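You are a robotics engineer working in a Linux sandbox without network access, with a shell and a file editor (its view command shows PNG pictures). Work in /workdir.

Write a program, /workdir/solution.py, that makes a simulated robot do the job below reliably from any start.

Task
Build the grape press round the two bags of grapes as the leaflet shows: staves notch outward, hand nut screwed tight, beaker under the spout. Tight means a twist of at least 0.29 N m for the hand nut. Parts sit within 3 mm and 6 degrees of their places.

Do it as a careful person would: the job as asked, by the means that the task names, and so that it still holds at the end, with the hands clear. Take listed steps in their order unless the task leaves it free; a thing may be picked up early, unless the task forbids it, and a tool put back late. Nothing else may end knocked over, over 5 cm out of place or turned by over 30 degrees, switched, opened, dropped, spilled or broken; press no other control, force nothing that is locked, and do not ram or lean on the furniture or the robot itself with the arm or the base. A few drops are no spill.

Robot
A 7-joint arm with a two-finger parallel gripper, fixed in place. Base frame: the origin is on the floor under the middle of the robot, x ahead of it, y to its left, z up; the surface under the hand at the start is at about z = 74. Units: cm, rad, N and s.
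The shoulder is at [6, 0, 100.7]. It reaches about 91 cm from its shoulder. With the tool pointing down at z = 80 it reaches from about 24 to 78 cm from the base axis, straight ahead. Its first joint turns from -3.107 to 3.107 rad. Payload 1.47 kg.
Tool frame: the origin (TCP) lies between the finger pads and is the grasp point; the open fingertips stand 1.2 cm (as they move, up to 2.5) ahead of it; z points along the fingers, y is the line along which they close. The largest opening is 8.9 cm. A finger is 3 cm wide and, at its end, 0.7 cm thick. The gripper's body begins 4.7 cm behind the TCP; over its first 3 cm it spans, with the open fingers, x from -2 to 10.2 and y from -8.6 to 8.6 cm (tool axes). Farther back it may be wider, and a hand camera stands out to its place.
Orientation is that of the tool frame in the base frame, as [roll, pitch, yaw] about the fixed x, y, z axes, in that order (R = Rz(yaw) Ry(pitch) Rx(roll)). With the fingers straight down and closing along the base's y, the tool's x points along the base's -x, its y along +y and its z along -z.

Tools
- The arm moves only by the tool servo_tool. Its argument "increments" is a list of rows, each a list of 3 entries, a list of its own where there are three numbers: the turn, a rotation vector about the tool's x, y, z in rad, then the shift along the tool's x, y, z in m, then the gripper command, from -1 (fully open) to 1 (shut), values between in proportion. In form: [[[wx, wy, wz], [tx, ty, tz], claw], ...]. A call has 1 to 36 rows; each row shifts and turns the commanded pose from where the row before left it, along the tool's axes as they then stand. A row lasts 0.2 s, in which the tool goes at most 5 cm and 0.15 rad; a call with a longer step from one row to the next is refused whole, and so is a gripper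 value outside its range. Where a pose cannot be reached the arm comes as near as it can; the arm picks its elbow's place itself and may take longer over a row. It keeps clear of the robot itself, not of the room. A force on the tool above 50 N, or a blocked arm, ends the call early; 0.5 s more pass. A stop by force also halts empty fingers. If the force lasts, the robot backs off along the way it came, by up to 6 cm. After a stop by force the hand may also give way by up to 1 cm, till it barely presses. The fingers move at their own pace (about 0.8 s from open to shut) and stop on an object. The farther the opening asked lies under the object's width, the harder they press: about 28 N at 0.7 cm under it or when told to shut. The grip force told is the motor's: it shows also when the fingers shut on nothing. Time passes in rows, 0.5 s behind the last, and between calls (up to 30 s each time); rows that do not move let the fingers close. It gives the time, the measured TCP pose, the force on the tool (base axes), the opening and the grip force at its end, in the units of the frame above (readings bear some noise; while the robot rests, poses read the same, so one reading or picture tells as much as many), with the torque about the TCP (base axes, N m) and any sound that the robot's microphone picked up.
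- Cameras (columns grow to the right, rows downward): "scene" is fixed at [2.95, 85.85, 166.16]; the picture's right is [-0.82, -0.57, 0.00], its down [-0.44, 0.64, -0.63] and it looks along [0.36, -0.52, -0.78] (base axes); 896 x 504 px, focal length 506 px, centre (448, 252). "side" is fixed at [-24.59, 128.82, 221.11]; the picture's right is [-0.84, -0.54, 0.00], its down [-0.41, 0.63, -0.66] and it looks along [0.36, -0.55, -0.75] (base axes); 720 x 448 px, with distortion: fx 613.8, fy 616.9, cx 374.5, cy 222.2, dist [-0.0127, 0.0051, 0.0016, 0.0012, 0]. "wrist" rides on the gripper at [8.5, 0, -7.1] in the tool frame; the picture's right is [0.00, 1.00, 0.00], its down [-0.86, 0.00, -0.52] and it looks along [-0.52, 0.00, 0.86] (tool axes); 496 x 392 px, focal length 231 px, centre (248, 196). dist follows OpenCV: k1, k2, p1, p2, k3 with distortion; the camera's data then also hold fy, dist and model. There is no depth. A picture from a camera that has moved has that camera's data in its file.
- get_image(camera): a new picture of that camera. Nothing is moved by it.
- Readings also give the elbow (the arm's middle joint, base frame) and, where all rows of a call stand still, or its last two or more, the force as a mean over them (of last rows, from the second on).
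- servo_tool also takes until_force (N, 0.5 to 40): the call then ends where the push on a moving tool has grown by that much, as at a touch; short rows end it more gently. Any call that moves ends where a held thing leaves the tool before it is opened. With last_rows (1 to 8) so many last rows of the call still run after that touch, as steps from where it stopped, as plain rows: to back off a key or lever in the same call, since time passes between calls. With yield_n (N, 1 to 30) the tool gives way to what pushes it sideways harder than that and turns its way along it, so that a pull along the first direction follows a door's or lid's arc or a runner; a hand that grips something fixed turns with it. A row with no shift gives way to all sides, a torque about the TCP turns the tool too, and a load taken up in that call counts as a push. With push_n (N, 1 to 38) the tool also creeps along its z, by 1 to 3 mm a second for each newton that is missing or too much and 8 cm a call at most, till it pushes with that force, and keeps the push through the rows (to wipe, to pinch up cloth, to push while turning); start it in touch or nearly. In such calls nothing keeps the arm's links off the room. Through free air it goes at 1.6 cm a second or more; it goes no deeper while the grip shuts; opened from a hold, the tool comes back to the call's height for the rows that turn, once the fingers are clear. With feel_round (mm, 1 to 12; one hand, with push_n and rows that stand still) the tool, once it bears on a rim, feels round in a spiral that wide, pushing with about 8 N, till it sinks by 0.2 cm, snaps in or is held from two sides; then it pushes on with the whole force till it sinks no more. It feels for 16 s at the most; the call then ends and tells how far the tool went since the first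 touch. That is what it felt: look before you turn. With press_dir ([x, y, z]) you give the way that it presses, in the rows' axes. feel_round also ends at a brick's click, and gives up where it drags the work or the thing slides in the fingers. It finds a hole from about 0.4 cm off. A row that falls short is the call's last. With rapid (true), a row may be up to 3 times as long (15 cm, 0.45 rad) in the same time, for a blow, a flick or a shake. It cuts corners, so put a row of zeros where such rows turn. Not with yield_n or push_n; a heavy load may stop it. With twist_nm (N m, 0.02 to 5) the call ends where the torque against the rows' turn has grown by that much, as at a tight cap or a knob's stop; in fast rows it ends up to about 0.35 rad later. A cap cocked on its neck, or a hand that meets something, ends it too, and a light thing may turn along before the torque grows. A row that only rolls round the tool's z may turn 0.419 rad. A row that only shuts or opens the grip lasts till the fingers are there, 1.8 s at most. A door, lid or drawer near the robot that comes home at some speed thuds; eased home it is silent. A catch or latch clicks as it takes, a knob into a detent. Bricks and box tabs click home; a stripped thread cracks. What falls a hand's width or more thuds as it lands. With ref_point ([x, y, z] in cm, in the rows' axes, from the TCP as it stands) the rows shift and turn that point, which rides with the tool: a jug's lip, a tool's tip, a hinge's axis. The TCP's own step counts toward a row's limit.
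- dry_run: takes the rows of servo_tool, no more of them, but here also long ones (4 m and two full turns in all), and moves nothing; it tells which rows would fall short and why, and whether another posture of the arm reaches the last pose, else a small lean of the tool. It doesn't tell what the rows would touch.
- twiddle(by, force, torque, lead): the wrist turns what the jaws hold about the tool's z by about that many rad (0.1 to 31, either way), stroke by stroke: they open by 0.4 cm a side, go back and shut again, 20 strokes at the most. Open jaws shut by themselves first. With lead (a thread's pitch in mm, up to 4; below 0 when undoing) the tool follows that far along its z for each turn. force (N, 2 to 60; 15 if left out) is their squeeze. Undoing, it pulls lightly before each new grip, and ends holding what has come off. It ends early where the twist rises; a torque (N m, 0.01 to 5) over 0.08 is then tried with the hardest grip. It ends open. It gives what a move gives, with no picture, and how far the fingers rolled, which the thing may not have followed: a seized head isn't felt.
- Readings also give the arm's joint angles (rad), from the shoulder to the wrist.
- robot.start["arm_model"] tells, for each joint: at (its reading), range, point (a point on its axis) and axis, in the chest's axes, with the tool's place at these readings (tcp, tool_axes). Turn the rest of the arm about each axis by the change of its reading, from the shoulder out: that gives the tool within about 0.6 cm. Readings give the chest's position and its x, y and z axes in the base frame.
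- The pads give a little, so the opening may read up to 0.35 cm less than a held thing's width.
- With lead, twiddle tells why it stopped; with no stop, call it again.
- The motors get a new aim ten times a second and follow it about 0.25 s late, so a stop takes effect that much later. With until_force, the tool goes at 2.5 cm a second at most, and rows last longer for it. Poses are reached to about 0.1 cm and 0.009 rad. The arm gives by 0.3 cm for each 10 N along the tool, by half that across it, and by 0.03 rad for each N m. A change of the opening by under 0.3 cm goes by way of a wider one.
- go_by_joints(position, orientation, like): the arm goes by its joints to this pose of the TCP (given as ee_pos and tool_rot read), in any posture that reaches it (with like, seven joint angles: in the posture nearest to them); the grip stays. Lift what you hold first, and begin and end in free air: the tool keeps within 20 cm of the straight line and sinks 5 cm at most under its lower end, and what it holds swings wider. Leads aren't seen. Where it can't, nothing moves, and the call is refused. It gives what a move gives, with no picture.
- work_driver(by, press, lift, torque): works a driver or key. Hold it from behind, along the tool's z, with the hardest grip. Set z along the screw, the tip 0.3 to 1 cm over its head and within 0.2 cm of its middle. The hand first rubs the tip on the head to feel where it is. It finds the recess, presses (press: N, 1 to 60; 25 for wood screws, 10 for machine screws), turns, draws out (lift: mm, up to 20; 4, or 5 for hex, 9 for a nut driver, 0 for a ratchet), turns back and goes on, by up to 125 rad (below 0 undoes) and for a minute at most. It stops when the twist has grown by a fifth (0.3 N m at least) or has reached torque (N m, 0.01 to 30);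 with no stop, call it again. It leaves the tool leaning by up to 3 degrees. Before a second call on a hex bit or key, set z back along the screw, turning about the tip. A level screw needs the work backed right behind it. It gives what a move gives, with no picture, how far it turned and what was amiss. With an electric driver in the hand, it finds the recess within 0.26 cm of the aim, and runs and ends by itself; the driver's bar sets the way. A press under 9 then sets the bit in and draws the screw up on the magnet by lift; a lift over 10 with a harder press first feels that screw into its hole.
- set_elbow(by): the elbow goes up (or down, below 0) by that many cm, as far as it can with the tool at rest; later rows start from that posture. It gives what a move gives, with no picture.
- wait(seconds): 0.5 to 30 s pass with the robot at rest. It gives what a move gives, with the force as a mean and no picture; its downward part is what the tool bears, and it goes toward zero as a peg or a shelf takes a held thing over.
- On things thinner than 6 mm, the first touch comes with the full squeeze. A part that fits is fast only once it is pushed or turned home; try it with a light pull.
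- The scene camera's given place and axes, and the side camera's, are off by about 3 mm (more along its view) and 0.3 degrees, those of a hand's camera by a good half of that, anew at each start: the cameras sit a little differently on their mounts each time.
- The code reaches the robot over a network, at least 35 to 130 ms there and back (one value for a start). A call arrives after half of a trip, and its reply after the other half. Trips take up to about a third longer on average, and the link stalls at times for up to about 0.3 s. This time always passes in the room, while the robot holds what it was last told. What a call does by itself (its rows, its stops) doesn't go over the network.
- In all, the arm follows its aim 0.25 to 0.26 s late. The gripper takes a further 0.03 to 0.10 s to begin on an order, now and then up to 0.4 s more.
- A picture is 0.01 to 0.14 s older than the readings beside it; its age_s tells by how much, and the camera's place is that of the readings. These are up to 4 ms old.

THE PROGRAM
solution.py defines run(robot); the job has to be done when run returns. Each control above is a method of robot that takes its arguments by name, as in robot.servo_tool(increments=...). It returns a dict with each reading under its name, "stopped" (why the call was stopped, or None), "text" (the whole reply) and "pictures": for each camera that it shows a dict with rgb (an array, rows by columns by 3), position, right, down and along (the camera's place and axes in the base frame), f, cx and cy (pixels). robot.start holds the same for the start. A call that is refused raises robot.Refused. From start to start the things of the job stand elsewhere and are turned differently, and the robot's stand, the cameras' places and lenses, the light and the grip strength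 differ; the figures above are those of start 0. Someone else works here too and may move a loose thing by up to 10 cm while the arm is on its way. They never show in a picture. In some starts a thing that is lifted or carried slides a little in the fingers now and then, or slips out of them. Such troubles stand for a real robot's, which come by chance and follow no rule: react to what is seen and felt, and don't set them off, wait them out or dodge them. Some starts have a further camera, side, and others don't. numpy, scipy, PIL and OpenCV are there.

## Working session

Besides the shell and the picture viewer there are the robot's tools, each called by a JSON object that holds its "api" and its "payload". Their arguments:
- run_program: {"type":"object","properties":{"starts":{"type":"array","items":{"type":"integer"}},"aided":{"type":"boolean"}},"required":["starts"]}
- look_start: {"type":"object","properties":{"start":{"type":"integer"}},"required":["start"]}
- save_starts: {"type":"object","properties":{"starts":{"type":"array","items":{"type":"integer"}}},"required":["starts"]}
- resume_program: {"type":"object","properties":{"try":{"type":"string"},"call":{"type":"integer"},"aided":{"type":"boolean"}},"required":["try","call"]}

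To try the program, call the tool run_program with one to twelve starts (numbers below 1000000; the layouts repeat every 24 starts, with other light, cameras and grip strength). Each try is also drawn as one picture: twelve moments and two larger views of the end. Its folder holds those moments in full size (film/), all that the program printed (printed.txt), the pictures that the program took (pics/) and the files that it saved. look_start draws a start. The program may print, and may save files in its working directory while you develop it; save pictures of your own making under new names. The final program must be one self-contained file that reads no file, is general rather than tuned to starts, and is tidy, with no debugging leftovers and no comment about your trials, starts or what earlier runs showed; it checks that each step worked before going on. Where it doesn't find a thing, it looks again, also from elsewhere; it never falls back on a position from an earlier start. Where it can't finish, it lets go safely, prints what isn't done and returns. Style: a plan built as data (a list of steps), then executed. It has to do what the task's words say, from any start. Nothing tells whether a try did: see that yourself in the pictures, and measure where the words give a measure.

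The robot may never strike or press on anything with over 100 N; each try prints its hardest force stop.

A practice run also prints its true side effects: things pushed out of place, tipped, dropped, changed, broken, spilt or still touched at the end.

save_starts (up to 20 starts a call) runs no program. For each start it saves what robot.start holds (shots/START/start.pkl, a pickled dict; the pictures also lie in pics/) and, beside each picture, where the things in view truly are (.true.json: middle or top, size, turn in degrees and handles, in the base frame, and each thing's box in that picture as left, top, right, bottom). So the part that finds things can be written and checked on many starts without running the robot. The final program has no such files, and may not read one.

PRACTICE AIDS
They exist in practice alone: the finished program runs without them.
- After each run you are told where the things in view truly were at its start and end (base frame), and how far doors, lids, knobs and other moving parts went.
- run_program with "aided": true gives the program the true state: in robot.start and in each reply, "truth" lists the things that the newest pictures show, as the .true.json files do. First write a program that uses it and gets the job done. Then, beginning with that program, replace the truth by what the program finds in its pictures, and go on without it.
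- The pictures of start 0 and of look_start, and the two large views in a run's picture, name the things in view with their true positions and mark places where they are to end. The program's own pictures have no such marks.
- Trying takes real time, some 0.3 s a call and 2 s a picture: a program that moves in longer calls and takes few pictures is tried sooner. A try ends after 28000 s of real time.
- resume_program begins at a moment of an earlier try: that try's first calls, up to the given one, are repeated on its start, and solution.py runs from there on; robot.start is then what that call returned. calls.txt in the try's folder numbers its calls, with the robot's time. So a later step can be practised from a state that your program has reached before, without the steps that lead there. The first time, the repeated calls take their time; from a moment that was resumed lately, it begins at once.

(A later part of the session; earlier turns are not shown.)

{"api": "run_program", "payload": {"starts": [24,25,26,27,28,29,30,31,32,33,34,35], "aided": true}}

```text
start 24: the program ran to its end; ended at 31 s after 23 calls; force stops 0; side effects: none; picture: runs/008_start24/film.png
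truly, at the start (base frame, cm): juice beaker middle [40.4, 12.5, 77.4], turned -86.0 degrees; bag of grapes middle [59.0, 12.5, 78.0], turned -157.0 degrees; half round plate middle [24.6, -11.5, 75.3], turned 124.0 degrees; press block middle [55.1, -12.4, 76.2], turned -10.0 degrees; bag of grapes middle [62.3, -3.2, 76.9], turned -124.0 degrees; half round plate middle [40.4, -6.7, 76.4], turned -56.0 degrees; press block middle [31.9, 23.4, 75.1], turned -165.0 degrees; basket stave middle [32.3, 70.5, 79.7], turned -94.0 degrees; basket stave middle [31.9, 64.3, 79.7], turned -94.0 degrees; basket stave middle [31.5, 58.1, 79.7], turned -94.0 degrees; basket stave middle [31.0, 51.9, 79.7], turned -94.0 degrees; basket stave middle [38.5, 70.1, 79.7], turned -94.0 degrees; basket stave middle [38.1, 63.9, 79.7], turned -94.0 degrees; basket stave middle [37.6, 57.7, 79.7], turned -94.0 degrees; basket stave middle [37.2, 51.5, 79.7], turned -94.0 degrees; basket hoop middle [53.2, 69.5, 75.9], turned 56.0 degrees
truly, at the end (base frame, cm): juice beaker middle [40.4, 12.5, 77.4], turned -86.0 degrees; bag of grapes middle [59.0, 12.5, 78.0], turned -157.0 degrees; half round plate middle [24.6, -11.5, 75.3], turned 124.0 degrees; press block middle [55.1, -12.4, 76.2], turned -10.0 degrees; bag of grapes middle [62.3, -3.2, 76.9], turned -124.0 degrees; half round plate middle [40.4, -6.7, 76.4], turned -56.0 degrees; press block middle [31.9, 23.4, 75.1], turned -165.0 degrees; basket stave middle [32.3, 70.5, 79.7], turned -94.0 degrees; basket stave middle [31.9, 64.3, 79.7], turned -94.0 degrees; basket stave middle [31.5, 58.1, 79.7], turned -94.0 degrees; basket stave middle [31.0, 51.9, 79.7], turned -94.0 degrees; basket stave middle [38.5, 70.1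, 79.7], turned -94.0 degrees; basket stave middle [38.1, 63.9, 79.7], turned -94.0 degrees; basket stave middle [37.6, 57.7, 79.7], turned -94.0 degrees; basket stave middle [37.2, 51.5, 79.7], turned -94.0 degrees; basket hoop middle [53.2, 69.5, 75.9], turned 56.0 degrees

start 25: the program ran to its end; ended at 42 s after 23 calls; force stops 0; side effects: none; picture: runs/008_start25/film.png
truly, at the start (base frame, cm): juice beaker middle [27.3, -27.3, 77.4], turned 108.0 degrees; bag of grapes middle [28.9, -40.1, 78.0], turned -57.0 degrees; half round plate middle [36.8, -21.0, 76.4], turned 122.0 degrees; press block middle [48.4, -38.2, 75.1], turned 60.0 degrees; bag of grapes middle [35.2, -51.9, 77.6], turned 112.0 degrees; half round plate middle [12.9, -39.0, 75.3], turned -178.0 degrees; press block middle [25.2, -12.2, 75.1], turned 21.0 degrees; basket stave middle [71.9, 27.8, 79.7], turned -140.0 degrees; basket stave middle [67.1, 23.8, 79.7], turned -140.0 degrees; basket stave middle [62.4, 19.8, 79.7], turned -140.0 degrees; basket stave middle [57.6, 15.9, 79.7], turned -140.0 degrees; basket stave middle [75.8, 23.0, 79.7], turned -140.0 degrees; basket stave middle [71.1, 19.1, 79.7], turned -140.0 degrees; basket stave middle [66.3, 15.1, 79.7], turned -140.0 degrees; basket stave middle [61.6, 11.1, 79.7], turned -140.0 degrees; basket hoop middle [80.6, 9.9, 75.9], turned 32.0 degrees
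truly, at the end (base frame, cm): juice beaker middle [27.3, -27.3, 77.4], turned 108.0 degrees; bag of grapes middle [28.9, -40.1, 78.0], turned -57.0 degrees; half round plate middle [36.8, -21.0, 76.4], turned 122.0 degrees; press block middle [48.4, -38.2, 75.1], turned 60.0 degrees; bag of grapes middle [35.2, -51.9, 77.6], turned 112.0 degrees; half round plate middle [12.9, -39.0, 75.3], turned -178.0 degrees; press block middle [25.2, -12.2, 75.1], turned 21.0 degrees; basket stave middle [71.9, 27.8, 79.7], turned -140.0 degrees; basket stave middle [67.1, 23.8, 79.7], turned -140.0 degrees; basket stave middle [62.4, 19.8, 79.7], turned -140.0 degrees; basket stave middle [57.6, 15.9, 79.7], turned -140.0 degrees; basket stave middle [75.8, 23.0, 79.7], turned -140.0 degrees; basket stave middle [71.1, 19.1, 79.7], turned -140.0 degrees; basket stave middle [66.3, 15.1, 79.7], turned -140.0 degrees; basket stave middle [61.6, 11.1, 79.7], turned -140.0 degrees; basket hoop middle [80.6, 9.9, 75.9], turned 32.0 degrees

start 26: the program ran to its end; ended at 28 s after 23 calls; force stops 0; side effects: none; picture: runs/008_start26/film.png
truly, at the start (base frame, cm): juice beaker middle [54.3, -3.6, 76.3], turned 76.0 degrees; bag of grapes middle [59.1, 30.1, 78.0], turned 52.0 degrees; half round plate middle [46.1, 54.3, 75.3], turned 148.0 degrees; press block middle [29.9, 30.6, 75.1], turned -48.0 degrees; bag of grapes middle [55.0, 15.1, 78.0], turned -5.0 degrees; half round plate middle [76.0, 25.3, 75.3], turned 135.0 degrees; press block middle [43.8, 25.8, 76.2], turned -25.0 degrees; basket stave middle [-1.9, 62.6, 79.7], turned -44.0 degrees; basket stave middle [2.6, 58.3, 79.7], turned -44.0 degrees; basket stave middle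 [7.1, 54.0, 79.7], turned -44.0 degrees; basket stave middle [11.5, 49.7, 79.7], turned -44.0 degrees; basket stave middle [2.5, 67.1, 79.7], turned -44.0 degrees; basket stave middle [6.9, 62.8, 79.7], turned -44.0 degrees; basket stave middle [11.4, 58.5, 79.7], turned -44.0 degrees; basket stave middle [15.8, 54.2, 79.7], turned -44.0 degrees; basket hoop middle [19.1, 75.4, 75.9], turned 127.0 degrees
truly, at the end (base frame, cm): juice beaker middle [54.3, -3.6, 76.3], turned 76.0 degrees; bag of grapes middle [59.1, 30.1, 78.0], turned 52.0 degrees; half round plate middle [46.1, 54.3, 75.3], turned 148.0 degrees; press block middle [29.9, 30.6, 75.1], turned -48.0 degrees; bag of grapes middle [55.0, 15.1, 78.0], turned -5.0 degrees; half round plate middle [76.0, 25.3, 75.3], turned 135.0 degrees; press block middle [43.8, 25.8, 76.2], turned -25.0 degrees; basket stave middle [-1.9, 62.6, 79.7], turned -44.0 degrees; basket stave middle [2.6, 58.3, 79.7], turned -44.0 degrees; basket stave middle [7.1, 54.0, 79.7], turned -44.0 degrees; basket stave middle [11.5, 49.7, 79.7], turned -44.0 degrees; basket stave middle [2.5, 67.1, 79.7], turned -44.0 degrees; basket stave middle [6.9, 62.8, 79.7], turned -44.0 degrees; basket stave middle [11.4, 58.5, 79.7], turned -44.0 degrees; basket stave middle [15.8, 54.2, 79.7], turned -44.0 degrees; basket hoop middle [19.1, 75.4, 75.9], turned 127.0 degrees

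start 27: the program ran to its end; ended at 27 s after 23 calls; force stops 0; side effects: none; picture: runs/008_start27/film.png
truly, at the start (base frame, cm): juice beaker middle [41.1, -21.5, 77.4], turned 170.0 degrees; bag of grapes middle [64.0, -0.5, 78.0], turned 31.0 degrees; half round plate middle [57.0, -25.5, 75.3], turned -168.0 degrees; press block middle [37.4, 9.0, 75.1], turned 162.0 degrees; bag of grapes middle [68.5, -13.6, 78.0], turned -70.0 degrees; half round plate middle [58.9, -15.4, 76.4], turned -90.0 degrees; press block middle [72.2, 10.7, 75.1], turned -98.0 degrees; basket stave middle [40.4, 59.6, 79.7], turned -91.0 degrees; basket stave middle [40.2, 53.4, 79.7], turned -91.0 degrees; basket stave middle [40.1, 47.2, 79.7], turned -91.0 degrees; basket stave middle [40.0, 41.0, 79.7], turned -91.0 degrees; basket stave middle [46.6, 59.5, 79.7], turned -91.0 degrees; basket stave middle [46.4, 53.3, 79.7], turned -91.0 degrees; basket stave middle [46.3, 47.1, 79.7], turned -91.0 degrees; basket stave middle [46.1, 40.9, 79.7], turned -91.0 degrees; basket hoop middle [62.5, 59.9, 75.8], turned 118.0 degrees
truly, at the end (base frame, cm): juice beaker middle [41.1, -21.5, 77.4], turned 170.0 degrees; bag of grapes middle [64.0, -0.5, 78.0], turned 31.0 degrees; half round plate middle [57.0, -25.5, 75.3], turned -168.0 degrees; press block middle [37.4, 9.0, 75.1], turned 162.0 degrees; bag of grapes middle [68.5, -13.6, 78.0], turned -70.0 degrees; half round plate middle [58.9, -15.4, 76.4], turned -90.0 degrees; press block middle [72.2, 10.7, 75.1], turned -98.0 degrees; basket stave middle [40.4, 59.6, 79.7], turned -91.0 degrees; basket stave middle [40.2, 53.4, 79.7], turned -91.0 degrees; basket stave middle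 [40.1, 47.2, 79.7], turned -91.0 degrees; basket stave middle [40.0, 41.0, 79.7], turned -91.0 degrees; basket stave middle [46.6, 59.5, 79.7], turned -91.0 degrees; basket stave middle [46.4, 53.3, 79.7], turned -91.0 degrees; basket stave middle [46.3, 47.1, 79.7], turned -91.0 degrees; basket stave middle [46.1, 40.9, 79.7], turned -91.0 degrees; basket hoop middle [62.5, 59.9, 75.8], turned 118.0 degrees

start 28: the program ran to its end; ended at 30 s after 23 calls; force stops 0; side effects: none; picture: runs/008_start28/film.png
truly, at the start (base frame, cm): juice beaker middle [19.4, -46.0, 77.4], turned -78.0 degrees; bag of grapes middle [47.3, -65.0, 76.9], turned -16.0 degrees; half round plate middle [40.5, -43.3, 76.4], turned -55.0 degrees; press block middle [29.7, -29.7, 75.1], turned -141.0 degrees; bag of grapes middle [64.4, -41.3, 76.9], turned 51.0 degrees; half round plate middle [25.1, -54.7, 76.2], turned -60.0 degrees; press block middle [32.4, -47.1, 76.2], turned -6.0 degrees; basket stave middle [76.4, 7.1, 79.7], turned -138.0 degrees; basket stave middle [71.8, 3.0, 79.7], turned -138.0 degrees; basket stave middle [67.2, -1.2, 79.7], turned -138.0 degrees; basket stave middle [62.6, -5.3, 79.7], turned -138.0 degrees; basket stave middle [80.6, 2.5, 79.7], turned -138.0 degrees; basket stave middle [76.0, -1.6, 79.7], turned -138.0 degrees; basket stave middle [71.3, -5.8, 79.7], turned -138.0 degrees; basket stave middle [66.7, -9.9, 79.7], turned -138.0 degrees; basket hoop middle [92.0, -8.1, 75.8], turned -7.0 degrees
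truly, at the end (base frame, cm): juice beaker middle [19.4, -46.0, 77.4], turned -78.0 degrees; bag of grapes middle [47.3, -65.0, 76.9], turned -16.0 degrees; half round plate middle [40.5, -43.3, 76.4], turned -55.0 degrees; press block middle [29.7, -29.7, 75.1], turned -141.0 degrees; bag of grapes middle [64.4, -41.3, 76.9], turned 51.0 degrees; half round plate middle [25.1, -54.7, 76.2], turned -60.0 degrees; press block middle [32.4, -47.1, 76.2], turned -6.0 degrees; basket stave middle [76.4, 7.1, 79.7], turned -138.0 degrees; basket stave middle [71.8, 3.0, 79.7], turned -138.0 degrees; basket stave middle [67.2, -1.2, 79.7], turned -138.0 degrees; basket stave middle [62.6, -5.3, 79.7], turned -138.0 degrees; basket stave middle [80.6, 2.5, 79.7], turned -138.0 degrees; basket stave middle [76.0, -1.6, 79.7], turned -138.0 degrees; basket stave middle [71.3, -5.8, 79.7], turned -138.0 degrees; basket stave middle [66.7, -9.9, 79.7], turned -138.0 degrees; basket hoop middle [92.0, -8.1, 75.8], turned -7.0 degrees

start 29: the program ran to its end; ended at 30 s after 23 calls; force stops 0; side effects: none; picture: runs/008_start29/film.png
truly, at the start (base frame, cm): juice beaker middle [40.3, 9.5, 77.4], turned -71.0 degrees; bag of grapes middle [67.8, -2.2, 76.9], turned 17.0 degrees; half round plate middle [53.9, 7.0, 76.4], turned -90.0 degrees; press block middle [59.8, -3.8, 76.2], turned 95.0 degrees; bag of grapes middle [53.2, -15.2, 76.9], turned 19.0 degrees; half round plate middle [53.9, -5.4, 76.4], turned -90.0 degrees; press block middle [66.6, -10.3, 75.1], turned -110.0 degrees; basket stave middle [36.7, 67.1, 79.7], turned -83.0 degrees; basket stave middle [37.5, 61.0, 79.7], turned -83.0 degrees; basket stave middle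 [38.2, 54.8, 79.7], turned -83.0 degrees; basket stave middle [38.9, 48.7, 79.7], turned -83.0 degrees; basket stave middle [42.9, 67.9, 79.7], turned -83.0 degrees; basket stave middle [43.6, 61.7, 79.7], turned -83.0 degrees; basket stave middle [44.3, 55.5, 79.7], turned -83.0 degrees; basket stave middle [45.1, 49.4, 79.7], turned -83.0 degrees; basket hoop middle [54.5, 68.4, 75.9], turned 119.0 degrees
truly, at the end (base frame, cm): juice beaker middle [40.3, 9.5, 77.4], turned -71.0 degrees; bag of grapes middle [67.8, -2.2, 76.9], turned 17.0 degrees; half round plate middle [53.9, 7.0, 76.4], turned -90.0 degrees; press block middle [59.8, -3.8, 76.2], turned 95.0 degrees; bag of grapes middle [53.2, -15.2, 76.9], turned 19.0 degrees; half round plate middle [53.9, -5.4, 76.4], turned -90.0 degrees; press block middle [66.6, -10.3, 75.1], turned -110.0 degrees; basket stave middle [36.7, 67.1, 79.7], turned -83.0 degrees; basket stave middle [37.5, 61.0, 79.7], turned -83.0 degrees; basket stave middle [38.2, 54.8, 79.7], turned -83.0 degrees; basket stave middle [38.9, 48.7, 79.7], turned -83.0 degrees; basket stave middle [42.9, 67.9, 79.7], turned -83.0 degrees; basket stave middle [43.6, 61.7, 79.7], turned -83.0 degrees; basket stave middle [44.3, 55.5, 79.7], turned -83.0 degrees; basket stave middle [45.1, 49.4, 79.7], turned -83.0 degrees; basket hoop middle [54.5, 68.4, 75.9], turned 119.0 degrees

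start 30: the program ran to its end; ended at 29 s after 23 calls; force stops 0; side effects: none; picture: runs/008_start30/film.png
truly, at the start (base frame, cm): juice beaker middle [10.8, -33.8, 76.8], turned -15.0 degrees; bag of grapes middle [38.3, -60.0, 76.9], turned 94.0 degrees; half round plate middle [28.3, -22.3, 75.3], turned -54.0 degrees; press block middle [19.9, -49.4, 76.2], turned -163.0 degrees; bag of grapes middle [49.2, -42.4, 76.9], turned -122.0 degrees; half round plate middle [14.8, -57.6, 75.8], turned 159.0 degrees; press block middle [6.4, -49.9, 75.1], turned 103.0 degrees; basket stave middle [64.5, 14.5, 79.7], turned -131.0 degrees; basket stave middle [60.4, 9.9, 79.7], turned -131.0 degrees; basket stave middle [56.3, 5.2, 79.7], turned -131.0 degrees; basket stave middle [52.3, 0.5, 79.7], turned -131.0 degrees; basket stave middle [69.2, 10.4, 79.7], turned -131.0 degrees; basket stave middle [65.1, 5.8, 79.7], turned -131.0 degrees; basket stave middle [61.0, 1.1, 79.7], turned -131.0 degrees; basket stave middle [56.9, -3.5, 79.7], turned -131.0 degrees; basket hoop middle [67.7, -8.5, 75.9], turned 33.0 degrees
truly, at the end (base frame, cm): juice beaker middle [10.8, -33.8, 76.8], turned -15.0 degrees; bag of grapes middle [38.3, -60.0, 76.9], turned 94.0 degrees; half round plate middle [28.3, -22.3, 75.3], turned -54.0 degrees; press block middle [19.9, -49.4, 76.2], turned -163.0 degrees; bag of grapes middle [49.2, -42.4, 76.9], turned -122.0 degrees; half round plate middle [14.8, -57.6, 75.8], turned 159.0 degrees; press block middle [6.4, -49.9, 75.1], turned 103.0 degrees; basket stave middle [64.5, 14.5, 79.7], turned -131.0 degrees; basket stave middle [60.4, 9.9, 79.7], turned -131.0 degrees; basket stave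 middle [56.3, 5.2, 79.7], turned -131.0 degrees; basket stave middle [52.3, 0.5, 79.7], turned -131.0 degrees; basket stave middle [69.2, 10.4, 79.7], turned -131.0 degrees; basket stave middle [65.1, 5.8, 79.7], turned -131.0 degrees; basket stave middle [61.0, 1.1, 79.7], turned -131.0 degrees; basket stave middle [56.9, -3.5, 79.7], turned -131.0 degrees; basket hoop middle [67.7, -8.5, 75.9], turned 33.0 degrees

start 31: the program ran to its end; ended at 30 s after 23 calls; force stops 0; side effects: none; picture: runs/008_start31/film.png
truly, at the start (base frame, cm): juice beaker middle [23.6, -58.4, 76.8], turned -91.0 degrees; bag of grapes middle [36.8, -33.4, 78.0], turned 31.0 degrees; half round plate middle [55.0, -43.5, 75.3], turned 30.0 degrees; press block middle [30.8, -64.6, 75.1], turned -32.0 degrees; bag of grapes middle [38.1, -43.9, 78.0], turned -141.0 degrees; half round plate middle [11.3, -50.5, 75.3], turned -179.0 degrees; press block middle [38.4, -59.0, 76.2], turned 65.0 degrees; basket stave middle [71.7, 9.7, 79.7], turned -136.0 degrees; basket stave middle [67.3, 5.4, 79.7], turned -136.0 degrees; basket stave middle [62.8, 1.1, 79.7], turned -136.0 degrees; basket stave middle [58.3, -3.2, 79.7], turned -136.0 degrees; basket stave middle [76.0, 5.3, 79.7], turned -136.0 degrees; basket stave middle [71.6, 0.9, 79.7], turned -136.0 degrees; basket stave middle [67.1, -3.4, 79.7], turned -136.0 degrees; basket stave middle [62.6, -7.7, 79.7], turned -136.0 degrees; basket hoop middle [74.4, -16.2, 75.9], turned 143.0 degrees
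truly, at the end (base frame, cm): juice beaker middle [23.6, -58.4, 76.8], turned -91.0 degrees; bag of grapes middle [36.8, -33.4, 78.0], turned 31.0 degrees; half round plate middle [55.0, -43.5, 75.3], turned 30.0 degrees; press block middle [30.8, -64.6, 75.1], turned -32.0 degrees; bag of grapes middle [38.1, -43.9, 78.0], turned -141.0 degrees; half round plate middle [11.3, -50.5, 75.3], turned -179.0 degrees; press block middle [38.4, -59.0, 76.2], turned 65.0 degrees; basket stave middle [71.7, 9.7, 79.7], turned -136.0 degrees; basket stave middle [67.3, 5.4, 79.7], turned -136.0 degrees; basket stave middle [62.8, 1.1, 79.7], turned -136.0 degrees; basket stave middle [58.3, -3.2, 79.7], turned -136.0 degrees; basket stave middle [76.0, 5.3, 79.7], turned -136.0 degrees; basket stave middle [71.6, 0.9, 79.7], turned -136.0 degrees; basket stave middle [67.1, -3.4, 79.7], turned -136.0 degrees; basket stave middle [62.6, -7.7, 79.7], turned -136.0 degrees; basket hoop middle [74.4, -16.2, 75.9], turned 143.0 degrees

start 32: the program ran to its end; ended at 32 s after 23 calls; force stops 0; side effects: none; picture: runs/008_start32/film.png
truly, at the start (base frame, cm): juice beaker middle [37.4, -23.5, 76.3], turned 125.0 degrees; bag of grapes middle [65.7, 11.4, 76.9], turned 102.0 degrees; half round plate middle [53.9, 2.0, 76.4], turned -90.0 degrees; press block middle [66.6, -11.6, 75.1], turned 92.0 degrees; bag of grapes middle [55.4, -21.1, 76.9], turned 170.0 degrees; half round plate middle [47.2, 1.8, 76.4], turned -93.0 degrees; press block middle [37.3, 14.1, 75.1], turned -167.0 degrees; basket stave middle [37.8, 64.4, 79.7], turned -87.0 degrees; basket stave middle [38.1, 58.2, 79.7], turned -87.0 degrees; basket stave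 middle [38.5, 52.0, 79.7], turned -87.0 degrees; basket stave middle [38.9, 45.8, 79.7], turned -87.0 degrees; basket stave middle [43.9, 64.7, 79.7], turned -87.0 degrees; basket stave middle [44.3, 58.6, 79.7], turned -87.0 degrees; basket stave middle [44.7, 52.4, 79.7], turned -87.0 degrees; basket stave middle [45.1, 46.2, 79.7], turned -87.0 degrees; basket hoop middle [62.2, 59.9, 75.9], turned -74.0 degrees
truly, at the end (base frame, cm): juice beaker middle [37.4, -23.5, 76.3], turned 125.0 degrees; bag of grapes middle [65.7, 11.4, 76.9], turned 102.0 degrees; half round plate middle [53.9, 2.0, 76.4], turned -90.0 degrees; press block middle [66.6, -11.6, 75.1], turned 92.0 degrees; bag of grapes middle [55.4, -21.1, 76.9], turned 170.0 degrees; half round plate middle [47.2, 1.8, 76.4], turned -93.0 degrees; press block middle [37.3, 14.1, 75.1], turned -167.0 degrees; basket stave middle [37.8, 64.4, 79.7], turned -87.0 degrees; basket stave middle [38.1, 58.2, 79.7], turned -87.0 degrees; basket stave middle [38.5, 52.0, 79.7], turned -87.0 degrees; basket stave middle [38.9, 45.8, 79.7], turned -87.0 degrees; basket stave middle [43.9, 64.7, 79.7], turned -87.0 degrees; basket stave middle [44.3, 58.6, 79.7], turned -87.0 degrees; basket stave middle [44.7, 52.4, 79.7], turned -87.0 degrees; basket stave middle [45.1, 46.2, 79.7], turned -87.0 degrees; basket hoop middle [62.2, 59.9, 75.9], turned -74.0 degrees

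start 33: the program ran to its end; ended at 37 s after 23 calls; force stops 0; side effects: none; picture: runs/008_start33/film.png
truly, at the start (base frame, cm): juice beaker middle [33.9, -36.1, 77.4], turned 0.0 degrees; bag of grapes middle [45.1, -27.8, 76.7], turned -39.0 degrees; half round plate middle [25.3, -20.9, 76.4], turned -128.0 degrees; press block middle [26.0, -10.6, 75.1], turned -161.0 degrees; bag of grapes middle [40.3, -49.4, 76.9], turned 136.0 degrees; half round plate middle [22.2, -40.6, 76.4], turned 0.0 degrees; press block middle [44.7, -39.8, 76.0], turned 141.0 degrees; basket stave middle [70.1, 24.1, 79.7], turned -141.0 degrees; basket stave middle [65.3, 20.2, 79.7], turned -141.0 degrees; basket stave middle [60.5, 16.3, 79.7], turned -141.0 degrees; basket stave middle [55.7, 12.4, 79.7], turned -141.0 degrees; basket stave middle [74.0, 19.3, 79.7], turned -141.0 degrees; basket stave middle [69.2, 15.4, 79.7], turned -141.0 degrees; basket stave middle [64.4, 11.5, 79.7], turned -141.0 degrees; basket stave middle [59.6, 7.6, 79.7], turned -141.0 degrees; basket hoop middle [71.1, -2.1, 75.9], turned 37.0 degrees
truly, at the end (base frame, cm): juice beaker middle [33.9, -36.1, 77.4], turned 0.0 degrees; bag of grapes middle [45.1, -27.8, 76.7], turned -39.0 degrees; half round plate middle [25.3, -20.9, 76.4], turned -128.0 degrees; press block middle [26.0, -10.6, 75.1], turned -161.0 degrees; bag of grapes middle [40.3, -49.4, 76.9], turned 136.0 degrees; half round plate middle [22.2, -40.6, 76.4], turned 0.0 degrees; press block middle [44.7, -39.8, 76.0], turned 141.0 degrees; basket stave middle [70.1, 24.1, 79.7], turned -141.0 degrees; basket stave middle [65.3, 20.2, 79.7], turned -141.0 degrees; basket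 stave middle [60.5, 16.3, 79.7], turned -141.0 degrees; basket stave middle [55.7, 12.4, 79.7], turned -141.0 degrees; basket stave middle [74.0, 19.3, 79.7], turned -141.0 degrees; basket stave middle [69.2, 15.4, 79.7], turned -141.0 degrees; basket stave middle [64.4, 11.5, 79.7], turned -141.0 degrees; basket stave middle [59.6, 7.6, 79.7], turned -141.0 degrees; basket hoop middle [71.1, -2.1, 75.9], turned 37.0 degrees

start 34: the program ran to its end; ended at 33 s after 23 calls; force stops 0; side effects: none; picture: runs/008_start34/film.png
truly, at the start (base frame, cm): juice beaker middle [31.9, -26.6, 76.3], turned -46.0 degrees; bag of grapes middle [18.6, -58.7, 76.9], turned -30.0 degrees; half round plate middle [42.9, -65.5, 75.3], turned 63.0 degrees; press block middle [46.4, -38.9, 75.1], turned -41.0 degrees; bag of grapes middle [60.1, -45.7, 76.9], turned 45.0 degrees; half round plate middle [21.0, -45.8, 76.4], turned -113.0 degrees; press block middle [27.1, -53.7, 76.2], turned -135.0 degrees; basket stave middle [74.4, 8.0, 79.7], turned -129.0 degrees; basket stave middle [70.5, 3.2, 79.7], turned -129.0 degrees; basket stave middle [66.6, -1.7, 79.7], turned -129.0 degrees; basket stave middle [62.8, -6.5, 79.7], turned -129.0 degrees; basket stave middle [79.2, 4.1, 79.7], turned -129.0 degrees; basket stave middle [75.4, -0.7, 79.7], turned -129.0 degrees; basket stave middle [71.5, -5.6, 79.7], turned -129.0 degrees; basket stave middle [67.6, -10.4, 79.7], turned -129.0 degrees; basket hoop middle [91.1, -2.4, 75.9], turned 58.0 degrees
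truly, at the end (base frame, cm): juice beaker middle [31.9, -26.6, 76.3], turned -46.0 degrees; bag of grapes middle [18.6, -58.7, 76.9], turned -30.0 degrees; half round plate middle [42.9, -65.5, 75.3], turned 63.0 degrees; press block middle [46.4, -38.9, 75.1], turned -41.0 degrees; bag of grapes middle [60.1, -45.7, 76.9], turned 45.0 degrees; half round plate middle [21.0, -45.8, 76.4], turned -113.0 degrees; press block middle [27.1, -53.7, 76.2], turned -135.0 degrees; basket stave middle [74.4, 8.0, 79.7], turned -129.0 degrees; basket stave middle [70.5, 3.2, 79.7], turned -129.0 degrees; basket stave middle [66.6, -1.7, 79.7], turned -129.0 degrees; basket stave middle [62.8, -6.5, 79.7], turned -129.0 degrees; basket stave middle [79.2, 4.1, 79.7], turned -129.0 degrees; basket stave middle [75.4, -0.7, 79.7], turned -129.0 degrees; basket stave middle [71.5, -5.6, 79.7], turned -129.0 degrees; basket stave middle [67.6, -10.4, 79.7], turned -129.0 degrees; basket hoop middle [91.1, -2.4, 75.9], turned 58.0 degrees

start 35: the program ran to its end; ended at 31 s after 23 calls; force stops 0; side effects: none; picture: runs/008_start35/film.png
truly, at the start (base frame, cm): juice beaker middle [62.7, 7.4, 76.9], turned 23.0 degrees; bag of grapes middle [32.5, 23.4, 76.9], turned 24.0 degrees; half round plate middle [77.8, 25.2, 75.3], turned -47.0 degrees; press block middle [23.9, 30.3, 75.1], turned -20.0 degrees; bag of grapes middle [60.5, 32.7, 78.0], turned 154.0 degrees; half round plate middle [59.8, 17.4, 76.4], turned -126.0 degrees; press block middle [71.9, 31.1, 75.7], turned -153.0 degrees; basket stave middle [-1.1, 59.0, 79.7], turned -34.0 degrees; basket stave middle [4.0, 55.5, 79.7], turned -34.0 degrees; basket stave middle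 [9.1, 52.0, 79.7], turned -34.0 degrees; basket stave middle [14.3, 48.6, 79.7], turned -34.0 degrees; basket stave middle [2.3, 64.1, 79.7], turned -34.0 degrees; basket stave middle [7.5, 60.6, 79.7], turned -34.0 degrees; basket stave middle [12.6, 57.2, 79.7], turned -34.0 degrees; basket stave middle [17.7, 53.7, 79.7], turned -34.0 degrees; basket hoop middle [22.8, 66.3, 75.9], turned -29.0 degrees
truly, at the end (base frame, cm): juice beaker middle [62.7, 7.4, 76.9], turned 23.0 degrees; bag of grapes middle [32.5, 23.4, 76.9], turned 24.0 degrees; half round plate middle [77.8, 25.2, 75.3], turned -47.0 degrees; press block middle [23.9, 30.3, 75.1], turned -20.0 degrees; bag of grapes middle [60.5, 32.7, 78.0], turned 154.0 degrees; half round plate middle [59.8, 17.4, 76.4], turned -126.0 degrees; press block middle [71.9, 31.1, 75.7], turned -153.0 degrees; basket stave middle [-1.1, 59.0, 79.7], turned -34.0 degrees; basket stave middle [4.0, 55.5, 79.7], turned -34.0 degrees; basket stave middle [9.1, 52.0, 79.7], turned -34.0 degrees; basket stave middle [14.3, 48.6, 79.7], turned -34.0 degrees; basket stave middle [2.3, 64.1, 79.7], turned -34.0 degrees; basket stave middle [7.5, 60.6, 79.7], turned -34.0 degrees; basket stave middle [12.6, 57.2, 79.7], turned -34.0 degrees; basket stave middle [17.7, 53.7, 79.7], turned -34.0 degrees; basket hoop middle [22.8, 66.3, 75.9], turned -29.0 degrees
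```

```bash
cd /workdir; grep -h press runs/008*/printed.txt | sed 's/  */ /g'
```

```text
press [46.484 32.826 73.999 0. -0. -1.567] mount [ 0.199 0.046 -0.271 -0.006 -0.001 -0.002] [0.747 0.689 0.787 0.786 0.721]
press [56.083 -9.696 74. 0. 0. -2.359] mount [ 0.144 -0.223 -0.144 -0.003 -0.001 0.001] [0.857 0.882 0.896 0.88 0.883]
press [34.424 45.464 74. 0. -0. -0.782] mount [-0.087 -0.088 -0.063 -0.002 0.002 -0.001] [0.72 0.754 0.788 0.774 0.698]
press [56.486 22.827 74. 0. -0. -1.567] mount [ 0.049 -0.077 -0.038 -0.001 -0.004 -0. ] [0.788 0.843 0.872 0.891 0.841]
press [ 59.612 -27.375 74. 0. 0. -2.357] mount [-0.175 0.022 -0.052 0.002 -0.002 -0. ] [0.89 0.867 0.902 0.912 0.887]
press [51.46 32.831 74. 0. 0. -1.571] mount [-0.011 -0.025 0.041 -0.007 0. -0. ] [0.859 0.836 0.873 0.874 0.85 ]
press [ 48.996 -23.819 74. 0. 0. -2.356] mount [-0.175 0.036 -0.158 -0.006 -0. 0. ] [0.796 0.806 0.831 0.835 0.792]
press [ 56.082 -23.82 73.999 0. 0. -2.355] mount [-0.027 -0.045 -0.257 0. -0.001 0.001] [0.823 0.845 0.868 0.87 0.853]
press [51.488 27.845 74. 0. -0. -1.572] mount [-0.006 0.046 0.067 -0.001 0.003 0.001] [0.884 0.884 0.904 0.902 0.869]
press [ 52.534 -13.22 74. 0. 0. -2.355] mount [-0.083 0.052 0.179 -0.003 0.002 -0.004] [0.879 0.854 0.889 0.891 0.854]
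press [ 59.602 -27.373 74. -0. -0. -2.356] mount [-0.123 -0.06 -0.152 -0.006 0.001 -0.002] [0.839 0.878 0.884 0.876 0.834]
press [34.43 45.474 74. 0. 0. -0.786] mount [ 0.124 -0.04 -0.051 -0.005 0.002 0.001] [0.826 0.832 0.857 0.846 0.782]
```

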